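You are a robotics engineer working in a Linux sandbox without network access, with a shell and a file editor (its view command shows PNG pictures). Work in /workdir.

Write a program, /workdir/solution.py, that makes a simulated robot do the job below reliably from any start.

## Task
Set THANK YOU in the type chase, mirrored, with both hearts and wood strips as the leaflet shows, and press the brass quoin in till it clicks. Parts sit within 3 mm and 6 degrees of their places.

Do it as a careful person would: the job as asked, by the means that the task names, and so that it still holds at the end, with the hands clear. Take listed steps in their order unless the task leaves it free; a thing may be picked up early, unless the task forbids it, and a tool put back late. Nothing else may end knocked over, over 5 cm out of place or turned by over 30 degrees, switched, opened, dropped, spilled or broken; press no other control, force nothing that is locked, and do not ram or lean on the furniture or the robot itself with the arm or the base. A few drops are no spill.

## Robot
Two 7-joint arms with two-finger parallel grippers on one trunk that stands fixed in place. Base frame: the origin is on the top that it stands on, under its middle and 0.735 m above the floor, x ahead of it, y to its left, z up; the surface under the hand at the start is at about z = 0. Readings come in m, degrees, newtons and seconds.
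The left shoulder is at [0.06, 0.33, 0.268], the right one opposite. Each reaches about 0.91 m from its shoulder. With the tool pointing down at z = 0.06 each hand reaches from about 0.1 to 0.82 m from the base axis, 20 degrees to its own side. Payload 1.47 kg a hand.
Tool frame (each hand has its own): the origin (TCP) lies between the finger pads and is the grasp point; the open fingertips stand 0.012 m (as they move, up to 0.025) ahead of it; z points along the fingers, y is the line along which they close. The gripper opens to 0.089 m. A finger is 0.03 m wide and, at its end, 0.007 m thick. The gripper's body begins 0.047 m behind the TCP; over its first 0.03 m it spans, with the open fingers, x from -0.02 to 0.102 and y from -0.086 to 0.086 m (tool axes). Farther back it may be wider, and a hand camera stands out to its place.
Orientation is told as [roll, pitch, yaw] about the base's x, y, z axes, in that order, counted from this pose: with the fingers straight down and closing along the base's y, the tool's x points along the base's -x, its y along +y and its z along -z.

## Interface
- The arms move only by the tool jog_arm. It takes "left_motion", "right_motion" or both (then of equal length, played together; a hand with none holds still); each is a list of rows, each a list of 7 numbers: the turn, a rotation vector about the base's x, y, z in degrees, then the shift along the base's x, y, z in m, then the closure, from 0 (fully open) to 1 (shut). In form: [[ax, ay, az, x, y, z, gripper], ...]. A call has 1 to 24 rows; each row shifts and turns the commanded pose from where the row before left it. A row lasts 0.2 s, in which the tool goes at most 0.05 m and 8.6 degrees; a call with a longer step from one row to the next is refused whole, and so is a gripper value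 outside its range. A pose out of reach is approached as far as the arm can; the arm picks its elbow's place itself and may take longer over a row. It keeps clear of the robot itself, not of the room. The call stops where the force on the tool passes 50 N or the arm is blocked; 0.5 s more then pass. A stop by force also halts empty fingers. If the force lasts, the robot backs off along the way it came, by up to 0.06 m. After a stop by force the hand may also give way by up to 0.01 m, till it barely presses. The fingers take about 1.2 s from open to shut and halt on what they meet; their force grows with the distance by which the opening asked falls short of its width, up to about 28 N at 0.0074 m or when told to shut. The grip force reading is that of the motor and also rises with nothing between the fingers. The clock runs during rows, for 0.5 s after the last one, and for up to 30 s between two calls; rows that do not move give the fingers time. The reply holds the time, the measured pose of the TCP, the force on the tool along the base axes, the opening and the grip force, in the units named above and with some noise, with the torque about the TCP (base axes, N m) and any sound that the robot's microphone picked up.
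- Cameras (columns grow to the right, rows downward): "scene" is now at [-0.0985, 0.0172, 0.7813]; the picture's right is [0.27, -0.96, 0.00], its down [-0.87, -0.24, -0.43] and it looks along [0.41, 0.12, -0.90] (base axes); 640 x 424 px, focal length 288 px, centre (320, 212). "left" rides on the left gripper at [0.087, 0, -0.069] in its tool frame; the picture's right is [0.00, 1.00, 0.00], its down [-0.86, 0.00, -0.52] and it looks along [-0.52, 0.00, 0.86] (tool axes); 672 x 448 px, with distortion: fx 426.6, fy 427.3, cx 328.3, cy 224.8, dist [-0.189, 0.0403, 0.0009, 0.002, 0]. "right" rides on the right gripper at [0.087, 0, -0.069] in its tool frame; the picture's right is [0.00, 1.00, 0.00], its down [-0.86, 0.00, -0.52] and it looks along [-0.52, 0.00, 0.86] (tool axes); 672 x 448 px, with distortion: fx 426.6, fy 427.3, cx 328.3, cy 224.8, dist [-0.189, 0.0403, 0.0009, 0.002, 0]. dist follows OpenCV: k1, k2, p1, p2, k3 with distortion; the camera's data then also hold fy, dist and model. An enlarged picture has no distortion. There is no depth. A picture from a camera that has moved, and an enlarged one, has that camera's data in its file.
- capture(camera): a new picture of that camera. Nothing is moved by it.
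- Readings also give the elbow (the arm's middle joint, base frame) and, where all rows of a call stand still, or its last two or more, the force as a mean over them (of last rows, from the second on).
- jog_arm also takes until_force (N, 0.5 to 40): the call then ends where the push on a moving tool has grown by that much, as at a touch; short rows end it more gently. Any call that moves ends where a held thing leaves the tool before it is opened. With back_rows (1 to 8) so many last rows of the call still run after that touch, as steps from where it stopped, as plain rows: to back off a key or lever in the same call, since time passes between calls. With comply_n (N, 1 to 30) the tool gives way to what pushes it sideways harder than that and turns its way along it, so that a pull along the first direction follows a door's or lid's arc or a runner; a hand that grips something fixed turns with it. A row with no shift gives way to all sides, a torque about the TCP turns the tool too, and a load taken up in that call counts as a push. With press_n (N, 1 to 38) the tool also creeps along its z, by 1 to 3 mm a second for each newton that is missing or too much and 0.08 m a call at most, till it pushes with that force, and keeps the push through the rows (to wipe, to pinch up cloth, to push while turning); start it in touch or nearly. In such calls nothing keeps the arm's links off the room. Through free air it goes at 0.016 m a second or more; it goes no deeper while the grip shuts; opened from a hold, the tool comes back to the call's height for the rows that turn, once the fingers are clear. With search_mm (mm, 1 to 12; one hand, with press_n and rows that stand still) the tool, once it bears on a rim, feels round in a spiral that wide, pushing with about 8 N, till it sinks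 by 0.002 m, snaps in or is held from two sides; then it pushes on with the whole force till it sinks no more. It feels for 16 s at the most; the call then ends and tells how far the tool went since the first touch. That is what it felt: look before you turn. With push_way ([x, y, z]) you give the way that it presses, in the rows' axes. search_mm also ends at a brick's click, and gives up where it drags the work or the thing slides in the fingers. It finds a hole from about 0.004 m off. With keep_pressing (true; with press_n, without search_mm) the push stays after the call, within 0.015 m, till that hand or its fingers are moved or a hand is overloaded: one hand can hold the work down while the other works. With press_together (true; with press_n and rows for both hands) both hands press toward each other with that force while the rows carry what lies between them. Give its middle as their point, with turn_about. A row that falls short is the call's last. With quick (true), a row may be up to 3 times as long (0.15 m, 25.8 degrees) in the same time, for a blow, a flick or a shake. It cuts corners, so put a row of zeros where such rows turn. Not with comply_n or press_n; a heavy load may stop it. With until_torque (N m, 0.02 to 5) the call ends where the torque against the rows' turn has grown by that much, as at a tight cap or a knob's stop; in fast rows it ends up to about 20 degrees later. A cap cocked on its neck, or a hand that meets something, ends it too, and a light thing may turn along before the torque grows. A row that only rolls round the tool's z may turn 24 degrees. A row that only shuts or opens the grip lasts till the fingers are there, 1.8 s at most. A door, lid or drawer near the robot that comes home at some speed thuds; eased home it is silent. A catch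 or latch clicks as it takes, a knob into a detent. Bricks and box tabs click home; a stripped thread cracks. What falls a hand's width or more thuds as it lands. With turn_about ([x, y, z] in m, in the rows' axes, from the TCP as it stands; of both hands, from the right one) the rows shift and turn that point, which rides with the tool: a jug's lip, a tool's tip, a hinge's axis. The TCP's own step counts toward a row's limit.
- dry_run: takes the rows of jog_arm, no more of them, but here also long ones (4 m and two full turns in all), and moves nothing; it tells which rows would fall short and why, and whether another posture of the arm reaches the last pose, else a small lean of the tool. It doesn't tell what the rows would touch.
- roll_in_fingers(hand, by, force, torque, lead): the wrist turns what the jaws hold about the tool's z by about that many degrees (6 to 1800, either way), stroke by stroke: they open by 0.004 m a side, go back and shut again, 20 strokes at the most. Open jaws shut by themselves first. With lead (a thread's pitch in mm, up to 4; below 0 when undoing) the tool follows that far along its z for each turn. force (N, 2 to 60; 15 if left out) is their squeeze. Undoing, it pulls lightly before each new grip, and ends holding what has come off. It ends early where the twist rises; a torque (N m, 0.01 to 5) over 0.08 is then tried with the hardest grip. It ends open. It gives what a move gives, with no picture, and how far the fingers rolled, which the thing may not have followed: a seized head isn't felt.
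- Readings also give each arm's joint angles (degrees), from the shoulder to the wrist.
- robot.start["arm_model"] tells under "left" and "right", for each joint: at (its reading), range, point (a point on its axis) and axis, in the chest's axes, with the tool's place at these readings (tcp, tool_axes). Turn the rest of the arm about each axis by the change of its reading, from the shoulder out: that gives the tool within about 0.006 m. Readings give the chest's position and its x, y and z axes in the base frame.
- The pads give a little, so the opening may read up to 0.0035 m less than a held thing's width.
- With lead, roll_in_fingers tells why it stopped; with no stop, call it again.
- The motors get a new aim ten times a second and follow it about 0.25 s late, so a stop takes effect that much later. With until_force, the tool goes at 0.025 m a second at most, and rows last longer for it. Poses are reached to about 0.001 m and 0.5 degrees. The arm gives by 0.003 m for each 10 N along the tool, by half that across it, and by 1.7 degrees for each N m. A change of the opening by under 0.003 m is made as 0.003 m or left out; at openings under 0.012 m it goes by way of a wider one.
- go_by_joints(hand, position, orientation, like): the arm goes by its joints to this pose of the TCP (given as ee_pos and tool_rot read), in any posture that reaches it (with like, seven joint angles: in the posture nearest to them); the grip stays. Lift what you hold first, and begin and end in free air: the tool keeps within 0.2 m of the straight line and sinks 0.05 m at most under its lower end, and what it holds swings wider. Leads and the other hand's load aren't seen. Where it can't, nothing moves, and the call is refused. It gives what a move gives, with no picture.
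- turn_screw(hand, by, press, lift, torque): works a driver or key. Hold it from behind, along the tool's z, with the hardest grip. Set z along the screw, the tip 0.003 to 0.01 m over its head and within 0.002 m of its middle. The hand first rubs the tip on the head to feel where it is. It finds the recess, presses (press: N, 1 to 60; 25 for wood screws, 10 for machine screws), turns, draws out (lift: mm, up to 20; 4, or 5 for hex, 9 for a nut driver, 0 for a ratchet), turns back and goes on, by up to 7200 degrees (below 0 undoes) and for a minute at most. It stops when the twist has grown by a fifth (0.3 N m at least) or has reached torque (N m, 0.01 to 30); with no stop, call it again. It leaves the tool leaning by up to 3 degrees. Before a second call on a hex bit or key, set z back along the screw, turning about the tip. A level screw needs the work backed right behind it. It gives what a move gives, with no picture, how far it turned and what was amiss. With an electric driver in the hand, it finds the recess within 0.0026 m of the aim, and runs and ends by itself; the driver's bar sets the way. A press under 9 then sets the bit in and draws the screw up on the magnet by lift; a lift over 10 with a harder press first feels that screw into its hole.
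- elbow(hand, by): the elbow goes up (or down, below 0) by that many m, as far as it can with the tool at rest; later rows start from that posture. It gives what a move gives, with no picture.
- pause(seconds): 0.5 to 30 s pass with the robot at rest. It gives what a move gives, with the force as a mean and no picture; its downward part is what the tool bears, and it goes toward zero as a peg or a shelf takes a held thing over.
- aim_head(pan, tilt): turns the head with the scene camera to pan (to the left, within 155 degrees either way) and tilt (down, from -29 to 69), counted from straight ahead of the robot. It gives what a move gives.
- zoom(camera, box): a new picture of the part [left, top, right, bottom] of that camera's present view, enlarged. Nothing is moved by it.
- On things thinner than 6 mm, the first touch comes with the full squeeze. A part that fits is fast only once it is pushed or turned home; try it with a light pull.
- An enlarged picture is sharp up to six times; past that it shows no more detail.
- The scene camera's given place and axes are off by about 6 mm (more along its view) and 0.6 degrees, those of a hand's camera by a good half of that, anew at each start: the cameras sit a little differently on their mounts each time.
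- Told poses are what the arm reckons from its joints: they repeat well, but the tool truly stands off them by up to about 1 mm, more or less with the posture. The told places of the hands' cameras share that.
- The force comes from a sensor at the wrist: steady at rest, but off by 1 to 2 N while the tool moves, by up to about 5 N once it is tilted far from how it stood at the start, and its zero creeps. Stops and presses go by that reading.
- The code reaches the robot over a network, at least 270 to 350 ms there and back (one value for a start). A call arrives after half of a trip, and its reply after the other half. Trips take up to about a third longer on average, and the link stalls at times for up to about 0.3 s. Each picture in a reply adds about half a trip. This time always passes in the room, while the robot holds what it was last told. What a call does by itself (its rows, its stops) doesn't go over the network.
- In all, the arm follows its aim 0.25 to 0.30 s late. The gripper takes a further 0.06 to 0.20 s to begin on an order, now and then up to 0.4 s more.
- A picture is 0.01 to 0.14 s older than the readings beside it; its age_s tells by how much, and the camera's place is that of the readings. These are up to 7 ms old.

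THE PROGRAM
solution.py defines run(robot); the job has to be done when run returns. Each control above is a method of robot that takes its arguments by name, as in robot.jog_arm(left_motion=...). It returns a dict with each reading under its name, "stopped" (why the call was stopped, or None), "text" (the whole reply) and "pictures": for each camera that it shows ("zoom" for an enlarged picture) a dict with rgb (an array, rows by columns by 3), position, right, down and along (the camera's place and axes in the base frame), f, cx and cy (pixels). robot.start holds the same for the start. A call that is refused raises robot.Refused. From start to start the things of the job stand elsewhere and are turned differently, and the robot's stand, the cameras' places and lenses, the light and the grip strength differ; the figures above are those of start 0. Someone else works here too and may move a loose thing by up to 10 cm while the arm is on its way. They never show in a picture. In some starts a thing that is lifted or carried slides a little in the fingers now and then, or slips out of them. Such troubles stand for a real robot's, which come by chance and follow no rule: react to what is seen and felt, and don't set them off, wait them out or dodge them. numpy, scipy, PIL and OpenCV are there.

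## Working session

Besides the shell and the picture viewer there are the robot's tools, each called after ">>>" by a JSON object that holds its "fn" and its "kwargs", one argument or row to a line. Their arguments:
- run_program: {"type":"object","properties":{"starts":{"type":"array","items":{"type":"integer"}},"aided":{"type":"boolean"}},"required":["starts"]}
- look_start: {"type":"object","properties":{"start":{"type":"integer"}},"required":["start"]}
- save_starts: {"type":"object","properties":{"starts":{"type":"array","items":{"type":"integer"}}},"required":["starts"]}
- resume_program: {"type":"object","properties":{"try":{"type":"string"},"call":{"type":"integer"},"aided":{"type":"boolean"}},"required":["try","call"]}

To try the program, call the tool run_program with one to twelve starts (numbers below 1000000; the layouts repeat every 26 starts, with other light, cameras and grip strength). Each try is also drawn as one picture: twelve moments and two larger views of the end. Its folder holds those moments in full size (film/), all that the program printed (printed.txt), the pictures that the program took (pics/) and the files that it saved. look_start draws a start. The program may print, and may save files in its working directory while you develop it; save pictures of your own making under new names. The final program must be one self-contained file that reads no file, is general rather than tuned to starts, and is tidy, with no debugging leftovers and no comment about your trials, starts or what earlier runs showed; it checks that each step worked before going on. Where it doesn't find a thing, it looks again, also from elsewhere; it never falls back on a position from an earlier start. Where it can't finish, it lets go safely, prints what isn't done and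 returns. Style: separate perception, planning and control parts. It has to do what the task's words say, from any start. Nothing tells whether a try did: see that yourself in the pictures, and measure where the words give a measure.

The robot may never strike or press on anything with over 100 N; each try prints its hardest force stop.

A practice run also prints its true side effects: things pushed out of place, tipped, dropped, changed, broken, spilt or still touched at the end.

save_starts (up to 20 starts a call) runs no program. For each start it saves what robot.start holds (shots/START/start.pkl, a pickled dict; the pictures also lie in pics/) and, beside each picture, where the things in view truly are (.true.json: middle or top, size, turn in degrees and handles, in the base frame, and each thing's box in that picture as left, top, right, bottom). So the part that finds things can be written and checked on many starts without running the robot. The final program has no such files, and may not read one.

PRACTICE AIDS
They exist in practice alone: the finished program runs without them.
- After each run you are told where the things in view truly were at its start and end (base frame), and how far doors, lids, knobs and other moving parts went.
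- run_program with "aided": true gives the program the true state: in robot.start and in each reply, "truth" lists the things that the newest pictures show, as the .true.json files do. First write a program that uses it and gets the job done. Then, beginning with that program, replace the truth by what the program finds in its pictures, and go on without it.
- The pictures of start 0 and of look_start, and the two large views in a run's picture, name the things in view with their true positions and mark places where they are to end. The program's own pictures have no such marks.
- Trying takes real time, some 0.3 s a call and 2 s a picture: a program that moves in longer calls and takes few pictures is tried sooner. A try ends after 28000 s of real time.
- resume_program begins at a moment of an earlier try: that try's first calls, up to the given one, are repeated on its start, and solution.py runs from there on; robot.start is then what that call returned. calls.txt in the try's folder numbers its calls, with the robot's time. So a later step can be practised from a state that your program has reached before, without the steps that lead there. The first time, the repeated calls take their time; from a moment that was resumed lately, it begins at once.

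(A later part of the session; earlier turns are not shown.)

```bash
cd /workdir && cat src/42_job.py dev/hook.py
```

```text
# =============================================================================
# Control: the job
# =============================================================================

TOUCH, PUSH = 2.0, 5.0  # newtons
PRESSING_FORCES = (12, 22, 30, 38)
MOST_STEPS = 120
MOST_SETBACKS = 30


class Typesetter(Scout):
    """Works through the leaflet. Each step is chosen from the state of things, so any step can be tried again."""

    def __init__(self, robot):
        super().__init__(robot)
        self.held, self.grip = None, None
        self.locked = False

    # ---- taking and letting go ----

    def in_hand(self):
        return Thing(self.held.shape, self.arm.pose @ inverse(self.grip.tool))

    def rise(self):
        """Go up to where the hand and what it holds pass over everything."""
        arm = self.arm
        if self.held:
            arm.lift(self.planner.floor + 10 * MM - self.in_hand().bottom)
        else:
            height = self.planner.floor + 20 * MM - apply(arm.pose, finger_ends(arm.opening))[:, 2].min()
            if height > 8 * MM:
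                arm.jog(shifted(arm.aim, *way_up(arm.pose) * height / way_up(arm.pose)[2]))

    def check_grip(self):
        if not -4 * MM < self.arm.opening - self.grip.width < 2 * MM:
            raise Slip(f"the hand does not hold the {self.held.shape.name} as it should")

    def release(self):
        """Let go of the held part, which is then loose where the hand had it."""
        self.held.pose = self.in_hand().pose
        if self.arm.holds_something:
            self.arm.set_opening(self.arm.opening + 5 * MM)
        self.held = None

    def pick_up(self, transfer):
        """Take a part, unless a close look calls for a new plan; tell whether it was taken."""
        part, hand, grip, planned = transfer.part, transfer.goal.hand, transfer.goal.grip, transfer.part.pose
        with self.attempt(hand, part.likenesses()[transfer.turned] @ grip.tool):
            self.travel(hand, transfer.posture, grip.opening)
        arm = self.arm
        if not self.world.note_part(arm.look(), part, [arm.fingers]):
            self.world.lost[part] = tilt_of(part.pose) > DEG
            raise Setback(f"the {part.shape.name} is not where it was")
        taken = Thing(part.shape, part.likenesses()[transfer.turned])
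        if (apart(part.pose, planned) > 0.01 or abs(part.pose - planned).max() > 0.15
                or self.planner.reach_among(self.world.around(part), hand, taken, grip, arm.posture)[0] is None):
            return False
        tool = taken.pose @ grip.tool
        with self.attempt(hand, tool):
            arm.jog(shifted(tool, *way_up(tool) * 0.026))
            if arm.feel(-way_up(tool) * 0.026, TOUCH) and arm.pose[2, 3] > tool[2, 3] + 2 * MM:
                self.world.lost[part] = True
                raise Setback(f"something is in the way of the fingers at the {part.shape.name}")
            arm.set_opening(0.0)
            if not -4 * MM < arm.opening - grip.width < 2 * MM:
                arm.set_opening(max(grip.opening, arm.opening + 5 * MM))
                self.world.lost[part] = True
                raise Setback(f"the fingers did not get hold of the {part.shape.name}")
        self.held, self.grip, part.pose = part, grip.as_felt(part.shape, arm.opening), taken.pose
        self.rise()
        self.check_grip()
        if self.grip is not grip:
            raise Setback(f"the {part.shape.name} did not lie as it seemed to")
        return True

    def carry(self, goal, most_slide, most_turn):
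        """Bring the held part over a goal, see how it sits in the fingers, and return the view from there."""
        arm, shape = self.arm, self.held.shape
        route = self.planner.carrying_route(shape, goal, arm.posture)
        if not route:
            raise Setback(f"there is no way to carry the {shape.name}")
        arm.follow(route)
        view = arm.look()
        if not arm.holds_something:
            raise Slip(f"the {shape.name} has slipped out")
        seen = locate_held(view, shape, arm.pose, self.grip.tool, arm.fingers)
        self.grip = Grip(inverse(seen.pose) @ arm.pose, self.grip.width)
        slid = as_vector(self.grip.tool @ inverse(goal.grip.tool)) - [0, 0, most_slide / 2, 0, 0, 0]
        if (abs(slid[:3]) > most_slide * np.array([1, 1, 1.5])).any() or abs(slid[3:]).max() > most_turn:
            raise Slip(f"the {shape.name} has shifted in the fingers")
        return view

    def lower_to(self, height):
        """Lower the held part until it is at a height or meets something; tell how far above the height it is."""
        self.arm.feel((0, 0, height - Thing(self.held.shape, self.arm.aim @ inverse(self.grip.tool)).bottom), TOUCH)
        return self.in_hand().bottom - height

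    def set_down(self, goal):
        part, arm = self.held, self.arm
        with self.attempt(goal.hand, goal.pose @ goal.grip.tool):
            view = self.carry(goal, 8 * MM, 15 * DEG)
            self.world.note_loose(view, goal.pose[:3, 3], [arm.fingers, self.in_hand()], but=part)
            arm.jog(shifted(goal.pose @ self.grip.tool, z=self.planner.floor))
            if self.lower_to(-2 * MM) > 12 * MM:
                raise Setback(f"something is in the way of the {part.shape.name}")
        self.release()
        self.rise()
        if tilt_of(goal.pose) < DEG:
            part.pose = level(part.pose)
        else:
            self.world.lost[part] = True

    def put_aside(self):
        """Deal with a part that a setback has left in the hand, or that has fallen out of it."""
        if self.arm.holds_something:
            goal = self.planner.aside(self.held, self.arm.hand, self.grip, self.arm.posture)
            if not goal:
                raise Failure(f"there is no place to put the {self.held.shape.name} down")
            self.set_down(goal)
        else:
            self.world.lost[self.held] = True
            self.release()

    # ---- filling the chase ----

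    def slide_in(self, slot):
        """Lower a block beside its place and slide it up to the block before it and to the line behind."""
        arm, chase = self.arm, self.world.chase.pose
        along, back = (chase[:3, axis] * (ENTRY_GAP + 3.5 * MM) for axis in (0, 1))
        last = SLOTS[SLOTS.index(slot) + 1].shape is STRIP
        if self.lower_to(CHASE_RIM + 3 * MM if last else CHASE_FLOOR + 1.5 * MM) > 2.5 * MM:
            raise Setback(f"something is in the way of the {slot.shape.name}")
        arm.feel(along, TOUCH, 0.5 * MM)
        if last and self.lower_to(CHASE_FLOOR + 1.5 * MM) > 2.5 * MM:
            raise Setback(f"the {slot.shape.name} does not fit in at the end of its line")
        arm.feel(back, TOUCH, 0.5 * MM)

    def seat(self, goal):
        part, arm, world, slot = self.held, self.arm, self.world, goal.slot
        with self.attempt(goal.hand, world.chase.pose @ goal.pose @ goal.grip.tool):
            view = self.carry(goal, 3 * MM, 5 * DEG)
        planned, world.lost[world.chase] = world.chase.pose, False
        if not world.note_chase(view, [arm.fingers, self.in_hand()]) or abs(world.chase.pose - planned).max() > 0.02:
            raise Setback("the chase is not where it was")
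        entry = world.in_chase(Thing(part.shape, goal.pose))
        world.lost[world.chase] = False
        with self.attempt(goal.hand, entry.pose @ goal.grip.tool):
            arm.jog(shifted(entry.pose @ self.grip.tool, z=ABOVE_PARTS - entry.bottom))
            if slot.shape.glyph:
                self.slide_in(slot)
            short = self.lower_to(entry.bottom - 3 * MM) - 3 * MM
            if short > (3 * MM if slot.shape.glyph else 6 * MM if slot.shape is STRIP else 8 * MM):
                raise Setback(f"the {part.shape.name} does not go down")
        self.release()
        self.rise()
        world.loose.remove(part)
        world.seated[slot] = Thing(part.shape, level(inverse(world.chase.pose) @ part.pose, max(short, 0) + CHASE_FLOOR))
        self.inspect(slot)

    def inspect(self, slot):
        """Check that the part in a slot lies there as it should."""
        world = self.world
        for view in itertools.chain([self.arm.look()], itertools.islice(self.views_of(world.in_chase(slot).centre), 2)):
            if world.note_chase(view, [self.arm.fingers]) and world.note_seated(view, slot, [self.arm.fingers]):
                if not lies_in(slot, world.seated[slot]):
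                    break
                if not self.locked and not world.review(view, [self.arm.fingers]):
                    raise Setback("a block has been pushed out of place")
                return
        world.unseat(slot)
        raise Setback(f"the {slot.shape.name} does not lie in its place")

    def bring(self, slot):
        """Bring a part to a slot or nearer to it, or clear the chase of a stray one."""
        world = self.world
        strays = [part for part in world.loose if world.over_chase(part.centre)]
        if len(strays) == 1 and strays[0].shape is slot.shape:
            if slot.shape is STRIP and world.adopt(slot, strays[0]):
                return
            strays = []
        transfer = self.planner.staged_transfer(strays[-1], []) if strays else self.planner.transfer(slot, self.arm.hand)
        if not transfer:
            world.lost.update({part: True for part in strays or world.loose if strays or part.shape is slot.shape})
            raise Setback(f"no hand can bring the {slot.shape.name}")
        if self.pick_up(transfer):
            (self.seat if transfer.goal.slot else self.set_down)(transfer.goal)

    def push_home(self, slot):
        touch = self.planner.touch(slot, self.arm.hand)
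        if not touch:
            raise Failure(f"no hand can push the {slot.shape.name} home")
        with self.attempt(touch.hand, self.world.chase.pose @ touch.start):
            self.travel(touch.hand, touch.posture, touch.opening)
            self.world.lost[self.world.chase] = False
            if not self.world.note_chase(self.arm.look(), [self.arm.fingers]):
                raise Setback("the chase is not where it was")
            start, end = self.world.chase.pose @ touch.start, self.world.chase.pose @ touch.end
            short = (self.push_strip if slot.shape is STRIP else self.press_quoin)(start, end)
        self.rise()
        self.world.seated[slot] = Thing(slot.shape, shifted(slot.pose, y=-short))
        self.inspect(slot)

    def push_strip(self, start, end):
        """Push a strip up to the line before it; tell how far short of that it was left."""
        arm, way = self.arm, unit(end[:3, 3] - start[:3, 3])
        arm.jog(shifted(start, z=0.022))
        if arm.feel((0, 0, -0.022), TOUCH) and arm.pose[2, 3] > start[2, 3] + 3 * MM:
            raise Setback("the finger does not get behind the strip")
        arm.jog(shifted(end, *way * 3 * MM + [0, 0, arm.aim[2, 3] - end[2, 3]]), MM, PUSH)
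        short = np.clip((end - arm.pose)[:3, 3] @ way, 0, apart(start, end) - FINGER_PLAY)
        arm.jog(shifted(arm.aim, *-way * 7 * MM))
        return short

    def press_quoin(self, start, end):
        arm = self.arm
        arm.jog(start)
        arm.feel((0, 0, end[2, 3] - start[2, 3] - 2 * MM), TOUCH, MM)
        self.locked = arm.press(PRESSING_FORCES)
        if not self.locked:
            raise Setback("the quoin did not click")
        return 0.0

    # ---- the whole job ----

    def is_done(self, slot):
        part = self.world.seated.get(slot)
        if not part or slot.shape is QUOIN:
            return bool(part) and self.locked
        return slot.shape is not STRIP or misplacement(slot, part)[0][1] > -2 * MM

    def step(self):
        """Do the next thing that needs doing."""
        world, slot = self.world, next(slot for slot in SLOTS if not self.is_done(slot))
        if not world.stands:
            return self.prepare()
        if self.arm.holds_something or not self.held:
            self.rise()
        if self.held:
            return self.put_aside()
        if not world.chase or world.missing():
            return self.survey()
        if world.lost:
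            return self.search(next(iter(world.lost)))
        return self.push_home(slot) if slot in world.seated else self.bring(slot)

    def work(self):
        setbacks = 0
        for _ in range(MOST_STEPS):
            if all(map(self.is_done, SLOTS)):
                return
            try:
                self.step()
            except Setback as setback:
                setbacks += 1
                print(f"Setback: {setback}.")
                if setbacks > MOST_SETBACKS:
                    break
        raise Failure("too much has gone wrong")

    def clear_hands(self):
        """Put down whatever is still held, and take the hand away."""
        with contextlib.suppress(Setback):
            if self.held and self.arm.holds_something:
                self.lower_to(-2 * MM)
        with contextlib.suppress(Setback):
            if self.held:
                self.release()
            if self.world.stands:
                self.rise()
                self.park()


def run(robot):
    typesetter = Typesetter(robot)
    try:
        typesetter.work()
        print("The type is set and the quoin has clicked.")
    except Failure as failure:
        undone = ", ".join(slot.shape.name for slot in SLOTS if not typesetter.is_done(slot))
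        print(f"Stopped, as {failure}. Not done: {undone}.")
    typesetter.clear_hands()
# ---- dev hooks ----
import pickle,time,traceback,re
np.set_printoptions(suppress=True,linewidth=200,precision=1)
SV=np.array([1e3]*3+[1/DEG]*3)
LOG=open('log.txt','w'); CTX={'n':0,'job':None}
def log(*a): print(*a,file=LOG,flush=True)
def f1(v): return '['+' '.join(f'{x:.1f}' for x in v)+']'
def wrap(cls,name,after=None,before=None):
    f=getattr(cls,name)
    def g(self,*a,**k):
        if before: before(self,*a,**k)
        r=f(self,*a,**k)
        if after: after(self,r,*a,**k)
        return r
    setattr(cls,name,g)
def _call(self,r,control,**k):
    CTX['n']+=1; CTX['truth']=r.get('truth') or CTX.get('truth')
    for l in r['text'].split('\n'):
        if control in('jog_arm','go_by_joints') and not re.match(r'(clock|left_|right_|chest|head pan|\w+ joints allow|.*as much as was asked|$)',l): log('   !',CTX['n'],control,l[:260])
    if 'press_n' in k: log('    pressing',k['press_n'],r[[a for a in k if 'motion' in a][0][:-6]+'contact_force'],[x for x in r if 'left' not in x and 'right' not in x] if 'snap' in r['text'] else '')
    if control=='go_by_joints':
        d=np.array(r[k['hand']+'_joint angles'])-k['like']
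        if abs(d[[1,3,4,5,6]]).max()>8 or abs(d[0]+d[2])>8: log('   ! posture',CTX['n'],f1(k['like']),f1(d))
wrap(Rig,'call',_call)
def inchase(arm):
    w=CTX['job'].world
    return f1(apply(inverse(w.chase.pose),arm.pose[:3,3])*1e3) if w.chase else ''
def _feel(self,r,shift,force,stride=0): log('    feel',CTX['n'],f1(np.array(shift)*1e3),'T' if r else '-',inchase(self),self.reading('contact_force'))
wrap(Arm,'feel',_feel)
def _press(self,r,force): log('   press',CTX['n'],inchase(self),self.reading('contact_force'),r)
wrap(Arm,'press',_press)
def _init(self,r,robot): CTX['job']=self
wrap(Typesetter,'__init__',_init)
def _tr(self,t):
    g=t.goal
    log(t.part.shape.name,CTX['n'],f"{g.hand[0]} {t.cost:.1f} from {(t.part.centre*1e3).round().astype(int).tolist()} t{tilt_of(t.part.pose)/DEG:.0f}"+(f' to {(g.pose[:2,3]*1e3).round().astype(int).tolist()} t{tilt_of(g.pose)/DEG:.0f} lean {lean_of(t.part.pose@g.grip.tool)/DEG:.0f}' if not g.slot else ''))
wrap(Typesetter,'pick_up',before=_tr)
_lh=locate_held
def locate_held(view,shape,tool,tip,fingers):
    r=_lh(view,shape,tool,tip,fingers); log('  held',CTX['n'],f1(as_vector(tip@inverse(tool)@r.pose)*SV),f'{r.support:.2f}'); return r
_ff=find_fallen
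def find_fallen(view,part,things,blockers):
    r=_ff(view,part,things,blockers); log('  FALLEN',CTX['n'],part.shape.name,r and (f1(r.centre*1e3),round(yaw_of(r.pose)/DEG),round(tilt_of(r.pose)/DEG),round(r.support,2)),
      [(t['centre'],t['yaw'],t['tilt']) for t in CTX.get('truth') or [] if np.linalg.norm(np.array(t['centre'])-part.centre)<0.1 and (f'letter {part.shape.name.lower()} ' in t['name'] or len(part.shape.name)>1 and part.shape.name in t['name'])]); return r
def _seated(self,ok,view,slot,*a,**k):
    r=self.seated[slot]; o,t=misplacement(slot,r)
    if len(a)<2 or ok and (abs(o).max()>2*MM or t>2.5*DEG): log('  seated' if len(a)<2 else '  REVIEW',CTX['n'],slot.shape.name,f1(o*1e3),f'{t/DEG:.1f} {r.support:.2f}' if ok else 'UNSEEN')
wrap(World,'note_seated',_seated)
_print=print
def print(*a,**k):
    if 'file' not in k: log('>>',CTX['n'],*a)
    else: _print(*a,**k)
def errs(w):
    E=[]
    for t in CTX['job'].rig.robot.start.get('truth') or []:
        m=[np.linalg.norm(p.pose[:2,3]-t['centre'][:2])*1e3 for p in w.loose+w.stands+[w.chase] if (p.shape.name in t['name'] and len(p.shape.name)>1) or f'letter {p.shape.name.lower()} ' in t['name']]
        if m: E.append(f"{t['name'].replace('letter ','')[:6]}:{min(m):.0f}" if min(m)>3.5 else '.')
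    return ''.join(E)
def _stock(self,r,parts,kb): log('stock',CTX['n'],'missing',[s.name for s in self.missing()],'stands',[f1([*s.pose[:2,3]*1e3,yaw_of(s.pose)/DEG]) for s in self.stands],' '.join(f'{p.shape.name}:{p.support:.2f}' for p in self.loose if p.support<0.9),'corr',f1(as_vector(CTX['job'].scene_correction)*SV),'err',errs(self))
wrap(World,'take_stock',_stock)
def _look(self,v):
    j=CTX['job']; w=j.world
    nm=lambda t:(t.shape.name,t.pose)
    pickle.dump(dict(rgb=(v.rgb*100).clip(0,255).astype(np.uint8),glare=v.glare>0,pose=v.pose,focal=v.focal,centre=v.centre,dist=v.distortion,tool=self.pose,opening=self.opening,truth=CTX.get('truth'),
       chase=w.chase.pose if w.chase else np.eye(4),stands=[s.pose for s in w.stands],loose=[nm(t) for t in w.loose],lost=[w.lost.get(t) for t in w.loose],held=j.held and nm(j.in_hand()),seated=[nm(w.in_chase(t)) for t in w.seated.values()]),open(f"v{CTX['n']:03d}.pkl",'wb'))
wrap(Arm,'look',_look)
_run=run
def run(robot):
    t0=time.process_time()
    try: _run(robot)
    except Exception as e: log('CRASH',repr(e),[(f.name,f.lineno) for f in traceback.extract_tb(e.__traceback__) if f.name!='g']); _print('CRASH',repr(e)[:150])
    log('cpu',round(time.process_time()-t0),'calls',CTX['n'])
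def final(robot):
    j=CTX['job']; T=robot.capture(camera='scene').get('truth')
    if not T: return
    c=[t for t in T if 'chase' in t['name']][0]; C=pose_of((*c['centre'][:2],0),np.radians(c['yaw'])); out=[]
    for s in SLOTS:
        n=s.shape.name; m=[t for t in T if (f'letter {n.lower()} ' if len(n)==1 else n) in t['name']]
        t=min(m,key=lambda t:np.linalg.norm(apply(inverse(C),t['centre'])-s.centre),default=None)
        if not t: out.append(n+':?'); continue
        e=np.linalg.norm((apply(inverse(C),t['centre'])-s.centre)[:2])*1e3; per=180 if s.shape.reversible else 360
        a=abs((t['yaw']-c['yaw']+per/2)%per-per/2); z=t['centre'][2]*1e3-(20 if s.shape.glyph else 14 if s.shape is STRIP else 17)
        out.append('.' if e<2.2 and a<3 and abs(z)<1.5 and t['tilt'] in(0,1,2) else f"{n}:{e:.1f}mm/{a:.0f}/z{z:.0f}/t{t['tilt']}")
    log('FINAL',' '.join(out))
_run2=run
def run(robot):
    _run2(robot); final(robot)
```

```bash
cd /workdir && cat src/33_plan.py src/31_paths.py
```

```text
# =============================================================================
# Planning: transfers
# =============================================================================

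ENTRY_GAP = 4 * MM              # a block is lowered this far from its neighbours, then slid up to them
WIDE_STRIP_GAP = 19 * MM        # room for a finger between a strip and the line before it
STRIP_GAP = 10.5 * MM           # room for a fingertip only, where the lugs leave no more
STRIP_LEAN = 15 * DEG
CARRYING_CEILING = 0.09


def entry_poses(slot):
    """Where in the chase a part may be lowered to, the best first."""
    if slot.shape is STRIP and slot.pose[1, 3] > 0:
        return [shifted(slot.pose, y=-WIDE_STRIP_GAP)]
    if slot.shape is STRIP:
        apart_from_line, edge = shifted(slot.pose, y=-STRIP_GAP), pose_of((0, -STRIP.size[1] / 2, 0))
        return [apart_from_line @ edge @ pose_of(roll=STRIP_LEAN) @ inverse(edge), shifted(apart_from_line, z=6.5 * MM)]
    return [slot.pose if slot.shape is QUOIN else shifted(slot.pose, -ENTRY_GAP, -ENTRY_GAP)]


def pushing_poses(shape):
    """Openings and poses of the fingertips, in a part, for pushing it home; the best first.

    A strip is pushed with the back of one finger, the quoin is pressed with the ends of both.
    """
    if shape is QUOIN:
        return [(0.0, pose_of((0, 0, QUOIN.size[2]), yaw)) for yaw in (0, np.pi / 2)]
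    return [(opening, pose_of((0, -STRIP.size[1] / 2, height), roll=-lean) @ pose_of((0, -FINGER_THICKNESS - opening / 2, 0)))
            for opening, height, lean in ((38 * MM, 6.5 * MM, 0), (0.0, 7.5 * MM, 20 * DEG))]


@dataclass(eq=False)
class Goal:
    """Where one hand lets go of a part."""
    hand: str
    grip: Grip
    posture: np.ndarray     # over the place
    pose: np.ndarray        # the part's; in the chase if there is a slot
    slot: Thing
    cost: float


@dataclass(eq=False)
class Transfer:
    """How a part is taken, and where it is brought."""
    part: Thing
    turned: bool            # whether it is taken as if it lay the other way round
    posture: np.ndarray     # over the part
    goal: Goal
    cost: float


@dataclass(eq=False)
class Touch:
    """How one hand pushes a part home; the poses are the tool's, in the chase."""
    hand: str
    posture: np.ndarray
    opening: float
    start: np.ndarray
    end: np.ndarray
    cost: float


class Planner:
    """Chooses hands, grips and postures in the world as it is known."""

    def __init__(self, world):
        self.world = world
        self.letdowns = []      # hands and tool poses that did not work

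    @property
    def floor(self):
        return max([ABOVE_PARTS] + [part.top + 5 * MM for part in self.world.loose])

    def hovering(self, pose, bottom):
        """A pose raised so that whatever reaches down to that height passes over everything."""
        return shifted(pose, z=self.floor + 10 * MM - bottom)

    def space(self, hand, opening, load=()):
        return Space(hand, self.world.stands, opening, load, floor=self.floor)

    def distrust(self, hand, tool):
        return 3 * sum(hand == other and apart(tool, pose) < 0.012 and abs(tool - pose).max() < 0.15
                       for other, pose in self.letdowns)

    def reach(self, hand, part, grip, near=None):
        """The posture over a part for a grip, and its cost."""
        tool = part.pose @ grip.tool
        posture, cost = self.space(hand, grip.opening).reach(self.hovering(tool, part.bottom), [tool], near)
        return posture, cost + self.distrust(hand, tool)

    def reach_among(self, neighbours, hand, part, grip, near=None):
        tool = part.pose @ grip.tool
        gap = hand_gap(tool, grip.opening, neighbours) if excess_lean(tool) < 2 * DEG else 0
        if gap < MM:
            return None, np.inf
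        posture, cost = self.reach(hand, part, grip, near)
        return posture, cost + 100 * max(5 * MM - gap, 0)

    def carrying_route(self, shape, goal, start):
        """A route with a part in the hand, close to the table where that is possible."""
        space = self.space(goal.hand, goal.grip.opening, goal.grip.load(shape))
        return space.route(start, goal.posture, CARRYING_CEILING) or space.route(start, goal.posture)

    def first_feasible(self, transfers):
        transfers = sorted((t for t in transfers if t.cost < np.inf), key=lambda t: t.cost)[:4]
        return next((t for t in transfers if self.carrying_route(t.part.shape, t.goal, t.posture)), None)

    def slot_goals(self, slot, busy_hand):
        for hand, grip in itertools.product(HANDS, setting_grips(slot.shape)):
            for rank, entry in enumerate(entry_poses(slot)):
                posture, cost = self.reach(hand, self.world.in_chase(Thing(slot.shape, entry)), grip)
                if posture is not None:
                    yield Goal(hand, grip, posture, entry, slot, cost + grip.cost + 0.5 * rank + 0.1 * (hand != busy_hand))

    def direct_transfers(self, part, goals, neighbours):
        for goal, (turned, pose) in itertools.product(goals, enumerate(part.likenesses())):
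            posture, cost = self.reach_among(neighbours, goal.hand, Thing(part.shape, pose), goal.grip, goal.posture)
            yield Transfer(part, bool(turned), posture, goal, cost + goal.cost)

    def spots(self, shape, neighbours):
        """Poses on bare table between the job's things, the handiest first."""
        poses = np.array([pose_of((*place, 0), yaw) for place in self.world.work_area(0.025)
                          for yaw in np.arange(6) * np.pi / 3])
        x, y = shape.size[:2] / 2
        outline = block_of(np.linspace(-x, x, 3 + int(x / 0.01)), (-y, 0, y), [6 * MM])
        points = outline @ poses[:, :3, :3].swapaxes(1, 2) + poses[:, None, :3, 3]
        room = np.min([thing.distances(points).min(1) for thing in neighbours + self.world.stands], axis=0)
        room[self.world.over_chase(poses[:, :3, 3])] = 0
        reaches = np.array([np.linalg.norm(poses[:, :2, 3] - SHOULDER[hand][:2], axis=1) for hand in HANDS])
        from_post = np.linalg.norm(poses[:, :2, 3], axis=1)
        costs = ((0.3 - reaches.min(0)).clip(0) + (reaches.max(0) - 0.65).clip(0) + (0.2 - from_post).clip(0)
                 - room.clip(max=0.04))
        return [poses[k] for k in np.argsort(costs, kind="stable") if room[k] > 0.02][:300:5]

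    def table_goal(self, neighbours, hand, shape, grip, rest, spot, near):
        pose = spot @ grip.landing(shape, rest)
        posture, cost = self.reach_among(neighbours, hand, Thing(shape, pose), grip, near)
        return Goal(hand, grip, posture, pose, None, cost + excess_lean(rest @ grip.tool))

    def best_picks(self, part, neighbours):
        """The few best ways to take a part for putting it elsewhere: cost, hand, grip, rest and posture."""
        picks = []
        for grip, hand in itertools.product(moving_grips(part), HANDS):
            if len(picks) == 4 and grip.cost > picks[-1][0]:
                break
            rest = best_rest(part, grip)
            posture, cost = (None, 0) if rest is None else self.reach_among(neighbours, hand, part, grip)
            if posture is not None:
                picks.append((cost + grip.cost + 2 * excess_lean(rest @ grip.tool), hand, grip, rest, posture))
                picks = sorted(picks, key=lambda pick: pick[0])[:4]
        return picks

    def staged_transfer(self, part, goals):
        """A transfer to a spot from which the part can go on to its slot."""
        neighbours, transfers = self.world.around(part), []
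        picks = self.best_picks(part, neighbours)
        for spot in self.spots(part.shape, neighbours) if picks else ():
            onward = min((t.cost for t in self.direct_transfers(Thing(part.shape, spot), goals, neighbours)), default=0)
            for cost, hand, grip, rest, posture in picks if onward < np.inf else ():
                goal = self.table_goal(neighbours, hand, part.shape, grip, rest, spot, posture)
                if goal.posture is not None:
                    transfers.append(Transfer(part, False, posture, goal, 1 + cost + goal.cost + onward))
            if len(transfers) > 12:
                break
        return self.first_feasible(transfers)

    def transfer(self, slot, busy_hand):
        """The best way to bring one of the fitting loose parts to a slot, or nearer to it."""
        goals = list(self.slot_goals(slot, busy_hand))
        parts = [part for part in self.world.loose if part.shape is slot.shape and goals]
        parts = [part for part in parts if self.world.over_chase(part.centre)] or parts
        options = [self.first_feasible(t for part in parts
                                       for t in self.direct_transfers(part, goals, self.world.around(part)))]
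        if not options[0] or options[0].cost > 2:
            options += [self.staged_transfer(part, goals) for part in parts]
        return min(filter(None, options), key=lambda t: t.cost, default=None)

    def aside(self, part, hand, grip, posture):
        """A goal on the table, close by, for a part that is in the hand."""
        neighbours, tool = self.world.around(part), tool_pose(hand, posture)
        rests = [rest for rest in RESTS if excess_lean(rest @ grip.tool) < MOST_TILT]
        for rest in sorted(rests, key=lambda rest: (rest is not RESTS[0], lean_of(rest @ grip.tool))):
            goals = [self.table_goal(neighbours, hand, part.shape, grip, rest, spot, posture)
                     for spot in self.spots(part.shape, neighbours)]
            for goal in sorted(goals, key=lambda goal: goal.cost + 3 * apart(goal.pose, tool))[:4]:
                if goal.posture is not None and self.carrying_route(part.shape, goal, posture):
                    return goal
        return None

    def viewpoints(self, place, busy_hand, posture):
        """Hands and postures for looking down at a place from different sides, the handiest first."""
        options = []
        for yaw in np.arange(6) * np.pi / 3:
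            tools = [pose_of((*place[:2], height), yaw) @ pose_of((-short, 0, 0)) @ TOOL_DOWN
                     for height, short in ((0.12, 0), (0.13, 0.05), (0.22, 0.09))]
            found = []
            for hand, (rank, tool) in itertools.product(HANDS, enumerate(tools)):
                there, cost = self.space(hand, FULL_OPENING).reach(tool, [])
                if there is not None:
                    effort = abs(there - posture) @ LEVERS if hand == busy_hand else 2
                    found.append((cost + 0.5 * rank + effort + self.distrust(hand, tool), hand, there))
            options += sorted(found, key=lambda option: option[0])[:1]
        return [option[1:] for option in sorted(options, key=lambda option: option[0])]

    def touch(self, slot, busy_hand):
        """The best way to push the part in a slot home."""
        offset = misplacement(slot, self.world.seated[slot])[0]
        back = offset + (0, 0, 8 * MM) if slot.shape is QUOIN else (0, offset[1] - FINGER_PLAY, 0)
        touches = []
        for hand, yaw, (rank, (opening, tips)) in itertools.product(HANDS, (0, np.pi), enumerate(pushing_poses(slot.shape))):
            end = slot.pose @ tips @ pose_of((0, 0, fingertip(opening)), yaw) @ TOOL_DOWN
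            start = shifted(end, *back)
            low = [self.world.chase.pose @ pose for pose in (start, end)]
            posture, cost = self.space(hand, opening).reach(self.hovering(low[0], (slot.pose @ tips)[2, 3] - 10 * MM), low)
            cost += self.distrust(hand, low[0]) + 0.4 * rank + 0.3 * (hand != busy_hand)
            touches.append(Touch(hand, posture, opening, start, end, cost))
        return min((t for t in touches if t.posture is not None), key=lambda t: t.cost, default=None)


# =============================================================================
# Planning: postures and routes
# =============================================================================

FULL_OPENING = 0.0889
ABOVE_PARTS = 0.036     # a hand that keeps above this passes over the type in the chase
ABOVE_LEAFLETS = 0.29
LEAST_GAP = 5 * MM
USUAL_GAP = 15 * MM
STAND_DOUBT = 7 * MM    # how far a leaflet may be from where it was seen
LEVERS = np.array([0.55, 0.55, 0.35, 0.5, 0.28, 0.28, 0.11])
PARKED = {hand: upright_posture(hand, -MIRROR[hand][0] * 165 * DEG, 0.36, 0.35, 0) for hand in HANDS}


class Space:
    """The room that an arm has among the leaflets, the head's post, the other arm and its own links."""

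    def __init__(self, hand, stands, opening, load=(), other_posture=None, floor=ABOVE_PARTS):
        self.hand, self.stands, self.floor = hand, stands, floor
        self.in_tool = np.vstack([hand_spheres(opening), np.reshape(load, (-1, 4))])
        other_posture = PARKED[OTHER[hand]] if other_posture is None else other_posture
        centres, radii, _ = arm_spheres(OTHER[hand], other_posture[None], hand_spheres(FULL_OPENING))
        self.fixed = np.vstack([HEAD_POST, np.c_[centres[0], radii]])

    def measure(self, postures):
        """For each posture, its smallest gap and the height of its lowest point."""
        centres, radii, links = arm_spheres(self.hand, postures, self.in_tool)
        outer = links >= 2
        gaps = [sphere_gaps(centres[:, outer], radii[outer], self.fixed[:, :3], self.fixed[:, 3])]
        gaps += [(stand.distances(centres[:, outer]) - radii[outer]).min(1) - STAND_DOUBT for stand in self.stands]
        heights = centres[..., 2] - radii.clip(0)
        gaps.append(heights[:, outer & (links < 6)].min(1) - self.floor)
        for link in range(3, 7):
            own, inner = links == link, links <= link - 3
            gaps.append(sphere_gaps(centres[:, own], radii[own], centres[:, inner], radii[inner]))
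        return np.min(gaps, axis=0), heights[:, outer].min(1)

    def reach(self, hover, poses, near=None):
        """The best posture for a hover pose from which the tool can go on to nearby poses, and its cost."""
        postures = all_postures(self.hand, hover)
        costs = (0.4 * abs(postures[:, 2]) + abs(postures[:, 4])
                 + 4 * (abs(postures[:, 6]) - 150 * DEG).clip(0) + 2 * (20 * DEG - abs(postures[:, 3])).clip(0))
        if near is not None:
            costs += abs(postures - near)[:, 2:6].sum(1)
        others = [all_postures(self.hand, pose) for pose in poses]
        if not all(map(len, [postures, *others])):
            return None, np.inf
        best = None, np.inf
        for batch in np.array_split(np.argsort(costs), 1 + len(costs) // 12):
            if costs[batch[0]] > best[1]:
                break
            gaps = self.measure(postures[batch])[0]
            for options in others:
                changes = cdist(postures[batch] * LEVERS, options * LEVERS)
                gaps = np.minimum(gaps, self.measure(options[changes.argmin(1)])[0])
                gaps[changes.min(1) > 0.2] = 0
            total = np.where(gaps > LEAST_GAP, costs[batch] + 40 * (0.03 - gaps).clip(0), np.inf)
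            if total.min() < best[1]:
                best = postures[batch[total.argmin()]], total.min()
        return best

    def waypoints(self, start, goal, ceiling, random):
        """Postures through which a route might lead."""
        height = (tool_pose(self.hand, goal)[2, 3] + 5 * MM, max(ceiling, self.floor + 0.1))
        ranges = np.array([(-170 * DEG, 170 * DEG), (0.2, 0.7), height, (-165 * DEG, 165 * DEG)])
        places = random.uniform(*ranges.T, (300, 4))
        places[:150, 2] = height[0]
        upright = [upright_posture(self.hand, *place) for place in places]
        between = start + random.uniform(-0.3, 1.3, (400, 1)).clip(0, 1) * (goal - start)
        scattered = between + random.normal(size=(400, 7)) * random.uniform(0.01, 0.16, (400, 1)) / LEVERS
        postures = np.vstack([upright, scattered])
        return postures[within_limits(postures)]

    def route(self, start, goal, ceiling=0.45):
        """Postures from start to goal with free straight moves between them, or None."""
        ends = np.array([start, goal])
        end_gaps, end_heights = self.measure(ends)
        ceiling = max(ceiling, end_heights.max() + 0.02)

        def free(postures):
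            """Close to a tight end, a posture may be as tight as that."""
            gaps, heights = self.measure(postures)
            growth = 0.1 * (cdist(postures * LEVERS, ends * LEVERS) - 0.05).clip(0) - MM
            return ((gaps > (end_gaps + growth).min(1).clip(max=USUAL_GAP)) & (heights < ceiling)
                    & (heights > (end_heights + growth).min(1).clip(max=self.floor)))

        def joined(a, b):
            postures = np.linspace(a, b, int(abs(b - a) @ LEVERS / 0.015) + 3)
            return free(postures[1::6]).all() and free(postures).all()

        if joined(start, goal):
            return [goal]
        nodes, random = np.array([start, goal]), np.random.default_rng(0)
        for _ in range(3):
            postures = self.waypoints(start, goal, ceiling, random)
            nodes = np.vstack([nodes, postures[free(postures)]])
            path = cheapest_path(nodes, joined)
            if path:
                return shortened(path, joined)
        return None


def cheapest_path(nodes, joined):
    """A path from the first node to the second; moves are only checked once a path would use them."""
    costs = cdist(nodes * LEVERS, nodes * LEVERS) ** 2
    costs[costs > np.sort(costs, axis=1)[:, min(25, len(nodes) - 1), None]] = 0
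    checked = set()
    for _ in range(80):
        previous = dijkstra(costs, directed=False, indices=1, return_predecessors=True)[1]
        if previous[0] < 0:
            break
        path = [0]
        while path[-1] != 1:
            path.append(previous[path[-1]])
        moves = set(itertools.pairwise(path))
        blocked = [(a, b) for a, b in moves - checked if not joined(nodes[a], nodes[b])]
        if not blocked:
            return list(nodes[path])
        checked |= moves
        for a, b in blocked:
            costs[a, b] = costs[b, a] = 0
    return None


def shortened(path, joined):
    """The path without its start and without the postures that it can skip."""
    here, kept = 0, []
    while here < len(path) - 1:
        here = next(k for k in range(len(path) - 1, here, -1) if k == here + 1 or joined(path[here], path[k]))
        kept.append(path[here])
    return kept
```

```bash
cd /workdir && cat src/30_kin.py; cat dev/tr.py dev/lg.py dev/w.py dev/ed.py; ls; ls -d */ | head -50
```

```text
# =============================================================================
# Planning: kinematics and clearances
# =============================================================================

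SHOULDER = {"left": np.array([0.06, 0.33, 0.268]), "right": np.array([0.06, -0.33, 0.268])}
MIRROR = {"left": np.array([-1, 1, -1, 1, -1, 1, -1.0]), "right": np.ones(7)}
JOINT_LOW = np.radians([-175, -116, -175, -3, -175, -95, -175])
JOINT_HIGH = np.radians([175, 118, 175, 181, 175, 178, 175])
LINK_OFFSETS = np.array([[0, 0, 0], [0, 0, 0], [0, 0, 0], [0.0525, 0, 0.293],
                         [-0.0775, 0, 0.3425], [0, 0, 0], [-0.076, 0, 0.247]])
FLANGE_TO_TOOL = np.array([-1, -1, 1.0])
TOOL_DOWN = np.diag([-1.0, 1, -1, 1])

# Capsules (link, from, to, radius) of the right arm.
# Link -1 is its fixed column, with the room around it that the robot itself keeps free.
LINK_CAPSULES = [
    (-1, (0.01, 0, -0.16), (0.01, 0, -0.07), 0.052),
    (-1, (-0.015, 0, -0.205), (0.015, 0, -0.205), 0.07),
    (-1, (0, 0, -0.29), (0, 0, -0.29), 0.068),
    (-1, (-0.075, 0, -0.24), (-0.06, 0, -0.24), 0.022),
    (0, (0, -0.015, 0), (0, 0.02, 0), 0.05),
    (1, (0, 0.08, 0), (0, 0.08, 0.13), 0.046),
    (1, (0, 0.04, 0.135), (0, 0, 0.135), 0.046),
    (1, (0, 0, 0.17), (0, 0, 0.2), 0.044),
    (2, (0.015, 0.005, 0.23), (0.0525, 0.02, 0.293), 0.046),
    (3, (0, -0.02, 0), (0, -0.08, 0), 0.045),
    (3, (-0.025, -0.075, 0.025), (-0.0775, -0.055, 0.075), 0.042),
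    (3, (-0.0775, -0.02, 0.09), (-0.0775, 0, 0.18), 0.04),
    (4, (0, -0.015, -0.13), (0, -0.05, -0.07), 0.035),
    (4, (0, -0.05, -0.035), (0, -0.05, 0), 0.035),
    (5, (0, -0.015, 0), (0, 0.02, 0), 0.037),
    (5, (-0.04, 0.005, 0.005), (-0.04, 0.005, 0.03), 0.04),
    (5, (-0.076, 0, 0), (-0.076, 0, 0.08), 0.04),
]
HEAD_POST_CAPSULES = [
    ((0, 0, 0), (0, 0, 0.025), 0.052),
    ((0.045, 0, 0.1), (-0.1, 0, 0.1), 0.028),
    ((-0.012, 0, 0.12), (-0.13, 0, 0.7), 0.022),
    ((-0.14, 0, 0.76), (-0.13, 0, 0.8), 0.07),
]


def capsule_spheres(start, end, radius):
    count = int(np.ceil(np.linalg.norm(np.subtract(end, start)) / (0.8 * radius))) + 1
    return np.c_[np.linspace(start, end, count), np.full(count, radius)]


LINK_SPHERES = np.vstack([capsule_spheres(*c[1:]) for c in LINK_CAPSULES])
LINK_OF_SPHERE = np.concatenate([[c[0]] * len(capsule_spheres(*c[1:])) for c in LINK_CAPSULES])
HEAD_POST = np.vstack([capsule_spheres(*c) for c in HEAD_POST_CAPSULES])


def palm_spheres(opening):
    """Spheres around the gripper's body and its camera, in the tool frame."""
    knuckle = (0.041 + 0.42 * opening, -0.049 - 0.4 * max(opening - 0.045, 0))
    spheres = [(0.094, 0, -0.083, 0.023), (0.06, 0, -0.11, 0.012),
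               (-0.045, 0, -0.097, 0.022), (-0.045, 0, -0.113, 0.022)]
    for side in (1, -1):
        spheres += [(0, side * 0.02, z, 0.036) for z in (-0.085, -0.11, -0.135)]
        spheres += [(x, side * 0.035, -0.065, 0.018) for x in (-0.011, 0.011)]
        spheres += [(0, side * knuckle[0], knuckle[1], 0.012), (0, side * 0.04, -0.18, 0.014),
                    (0, side * (opening / 2 + 0.009), fingertip(opening) - 0.046, 0.015)]
    return np.array(spheres)


def hand_spheres(opening):
    fingers = block_of(both(0.008), both(opening / 2 + 0.005), fingertip(opening) - np.array([0.008, 0.026]))
    return np.vstack([palm_spheres(opening), np.c_[fingers, np.full(len(fingers), 0.009)]])


def turns(angles, axis):
    """Rotation matrices about y (axis 1) or z (axis 2) for an array of angles."""
    c, s = np.cos(angles), np.sin(angles)
    one, nil = np.ones_like(c), np.zeros_like(c)
    entries = [c, -s, nil, s, c, nil, nil, nil, one] if axis == 2 else [c, nil, s, nil, one, nil, -s, nil, c]
    return np.stack(entries, -1).reshape(np.shape(angles) + (3, 3))


def link_frames(hand, postures):
    """Origins and axes of the column, the six links and the tool for N postures."""
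    axes = [np.broadcast_to(np.eye(3), (len(postures), 3, 3))]
    origins = [np.broadcast_to(SHOULDER[hand], (len(postures), 3))]
    for joint in range(7):
        origins.append(origins[-1] + axes[-1] @ LINK_OFFSETS[joint])
        axes.append(axes[-1] @ turns(postures[:, joint], 1 if joint % 2 else 2))
    axes[-1] = axes[-1] * FLANGE_TO_TOOL
    return np.stack(origins, 1), np.stack(axes, 1)


def tool_pose(hand, posture):
    origins, axes = link_frames(hand, posture[None])
    pose = np.eye(4)
    pose[:3, :3], pose[:3, 3] = axes[0, -1], origins[0, -1]
    return pose


def within_limits(postures):
    return ((postures > JOINT_LOW + 4 * DEG) & (postures < JOINT_HIGH - 4 * DEG)).all(-1)


def all_postures(hand, pose):
    """Postures that reach a tool pose, one family for each angle of the last joint."""
    outward = pose[:2, 3] - SHOULDER[hand][:2]
    upright = np.arctan2(outward[1], outward[0]) - yaw_of(pose)
    q7 = (upright + np.radians(np.arange(0, 360, 3)) + np.pi) % (2 * np.pi) - np.pi
    wrist_axes = (pose[:3, :3] * FLANGE_TO_TOOL) @ turns(-q7, 2)
    wrist = pose[:3, 3] - wrist_axes @ LINK_OFFSETS[6] - SHOULDER[hand]
    upper, fore = LINK_OFFSETS[3], LINK_OFFSETS[4]
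    cosine = ((wrist ** 2).sum(1) - upper @ upper - fore @ fore) / (
        2 * np.linalg.norm(upper) * np.linalg.norm(fore))
    q4 = np.arccos(cosine.clip(-1, 1)) + np.arctan2(upper[0], upper[2]) - np.arctan2(fore[0], fore[2])
    in_fore = np.einsum("nji,j->ni", turns(q4, 1), upper) + fore
    in_wrist = np.einsum("nji,nj->ni", wrist_axes, wrist)
    radius = np.hypot(in_wrist[:, 0], in_wrist[:, 2]) + 1e-9
    solvable = (abs(cosine) < 1) & (abs(in_fore[:, 2]) < radius)
    found = []
    for wrist_way, shoulder_way in itertools.product((1, -1), repeat=2):
        q6 = (np.arctan2(-in_wrist[:, 0], in_wrist[:, 2])
              + wrist_way * np.arccos((in_fore[:, 2] / radius).clip(-1, 1)))
        bent = np.einsum("nij,nj->ni", turns(q6, 1), in_wrist)
        q5 = np.arctan2(in_fore[:, 1], in_fore[:, 0]) - np.arctan2(bent[:, 1], bent[:, 0])
        m = shoulder_way * wrist_axes @ turns(-q6, 1) @ turns(-q5, 2) @ turns(-q4, 1)
        q = np.stack([np.arctan2(m[:, 1, 2], m[:, 0, 2]),
                      shoulder_way * np.arccos((shoulder_way * m[:, 2, 2]).clip(-1, 1)),
                      np.arctan2(m[:, 2, 1], -m[:, 2, 0]), q4, q5, q6, q7], 1)
        q = (q + np.pi) % (2 * np.pi) - np.pi
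        q[:, 3] = q4
        found.append(q[solvable & within_limits(q)])
    return np.concatenate(found)


def upright_posture(hand, bearing, reach, height, last_joint):
    """The posture with the tool straight down and the elbow in the plane of the arm."""
    upper, fore, tool = LINK_OFFSETS[3], LINK_OFFSETS[4], LINK_OFFSETS[6]
    out, up = reach + tool[0], height + tool[2] - SHOULDER[hand][2]
    a, b = np.linalg.norm(upper), np.linalg.norm(fore)
    c = min(np.hypot(out, up), a + b - 0.01)
    upper_bend, fore_bend = np.arctan2(upper[0], upper[2]), np.arctan2(fore[0], fore[2])
    q4 = np.arccos((c * c - a * a - b * b) / (2 * a * b)) + upper_bend - fore_bend
    q2 = np.arctan2(out, up) - np.arccos((a * a + c * c - b * b) / (2 * a * c)) - upper_bend
    return np.array([bearing, q2, 0, q4, 0, np.pi - q2 - q4, last_joint])


def arm_spheres(hand, postures, in_tool):
    """Centres (N x M x 3), radii and link numbers of an arm's spheres; the hand is link 6."""
    local = np.vstack([LINK_SPHERES * [1, MIRROR[hand][0], 1, 1], in_tool])
    links = np.r_[LINK_OF_SPHERE, np.full(len(in_tool), 6)]
    origins, axes = link_frames(hand, postures)
    centres = origins[:, links + 1] + np.einsum("nmij,mj->nmi", axes[:, links + 1], local[:, :3])
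    return centres, local[:, 3], links


def sphere_gaps(centres, radii, other_centres, other_radii):
    """The smallest gap between two sets of spheres, for each posture."""
    squared = ((centres ** 2).sum(-1)[..., None] + (other_centres ** 2).sum(-1)[..., None, :]
               - 2 * centres @ np.swapaxes(other_centres, -1, -2))
    return (np.sqrt(squared.clip(0)) - radii[:, None] - other_radii).min((-1, -2))


from v import *
d=rd(sys.argv[1]); key=sys.argv[2]
for n in sys.argv[3:]:
    v,w,fg,D=vload(f'{d}/v{int(n):03d}.pkl')
    T=D['truth']; c=[t for t in T if 'chase' in t['name']]
    C=pose_of((*c[0]['centre'][:2],0),np.radians(c[0]['yaw'])) if c else D['chase']
    print(n,'chase err',(as_vector(inverse(C)@D['chase'])*SV)[[0,1,5]],'tool',apply(inverse(C),D['tool'][:3,3])*1e3,[((apply(inverse(C),t['centre'])*1e3).round(1).tolist(),t['yaw']-c[0]['yaw'] if c else t['yaw'],t['tilt']) for t in T if key in t['name'] and np.linalg.norm(np.array(t['centre'][:2])-C[:2,3])<0.13])
import sys,glob,re
for d in sorted(glob.glob(f'/workdir/runs/{sys.argv[1]}*')):
    print('==',d.split('/')[-1]); last=''
    for l in open(d+'/log.txt'):
        l=l.rstrip()
        m=re.match(r'\s+(held|seated) \d+ (\w+ )?\[(.*?)\] (.*)',l)
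        if l.startswith('    feel') or l.startswith('    pressing'): continue
        if m and 'UNSEEN' not in l:
            v=[abs(float(x)) for x in m[3].split()]; s=float(l.split()[-1])
            if m[1]=='held' and max(v[:3])<2 and max(v[3:])<2.5 and s>0.55: continue
            if m[1]=='seated' and max(v[0],v[2])<1.6 and (v[1]<1.2 or 'strip' in l and v[1]>7) and float(l.split()[-2])<2 and s>0.6: continue
        elif re.match(r'\w+ \d+ [lr] ',l):
            last=l
            if ' to ' not in l and ' t0' in l and float(l.split()[3])<2.5: continue
        print(l[:210])
from v import *
ims=[]
for a in sys.argv[1:]:
    r,n=a.split(':'); v,w,fg,D=vload(f'{rd(r)}/v{int(n):03d}.pkl'); T=[w.chase,*w.loose,*map(w.in_chase,w.seated.values()),*w.stands]
    im=draw(v,T,T+[fg],text=False); cv2.putText(im,a,(5,20),0,0.7,(0,255,255),2); ims.append(im)
sheet(ims,cols=min(3,len(ims)),sc=0.9)
def sub(f,a,b):
    f='/workdir/'+f; s=open(f).read(); assert s.count(a)==1,(f,a,s.count(a)); open(f,'w').write(s.replace(a,b))
build.py
dev
mont.py
pics
pm.py
runs
shots
solution.py
src
start0
tab.py
dev/
pics/
runs/
shots/
src/
start0/
```

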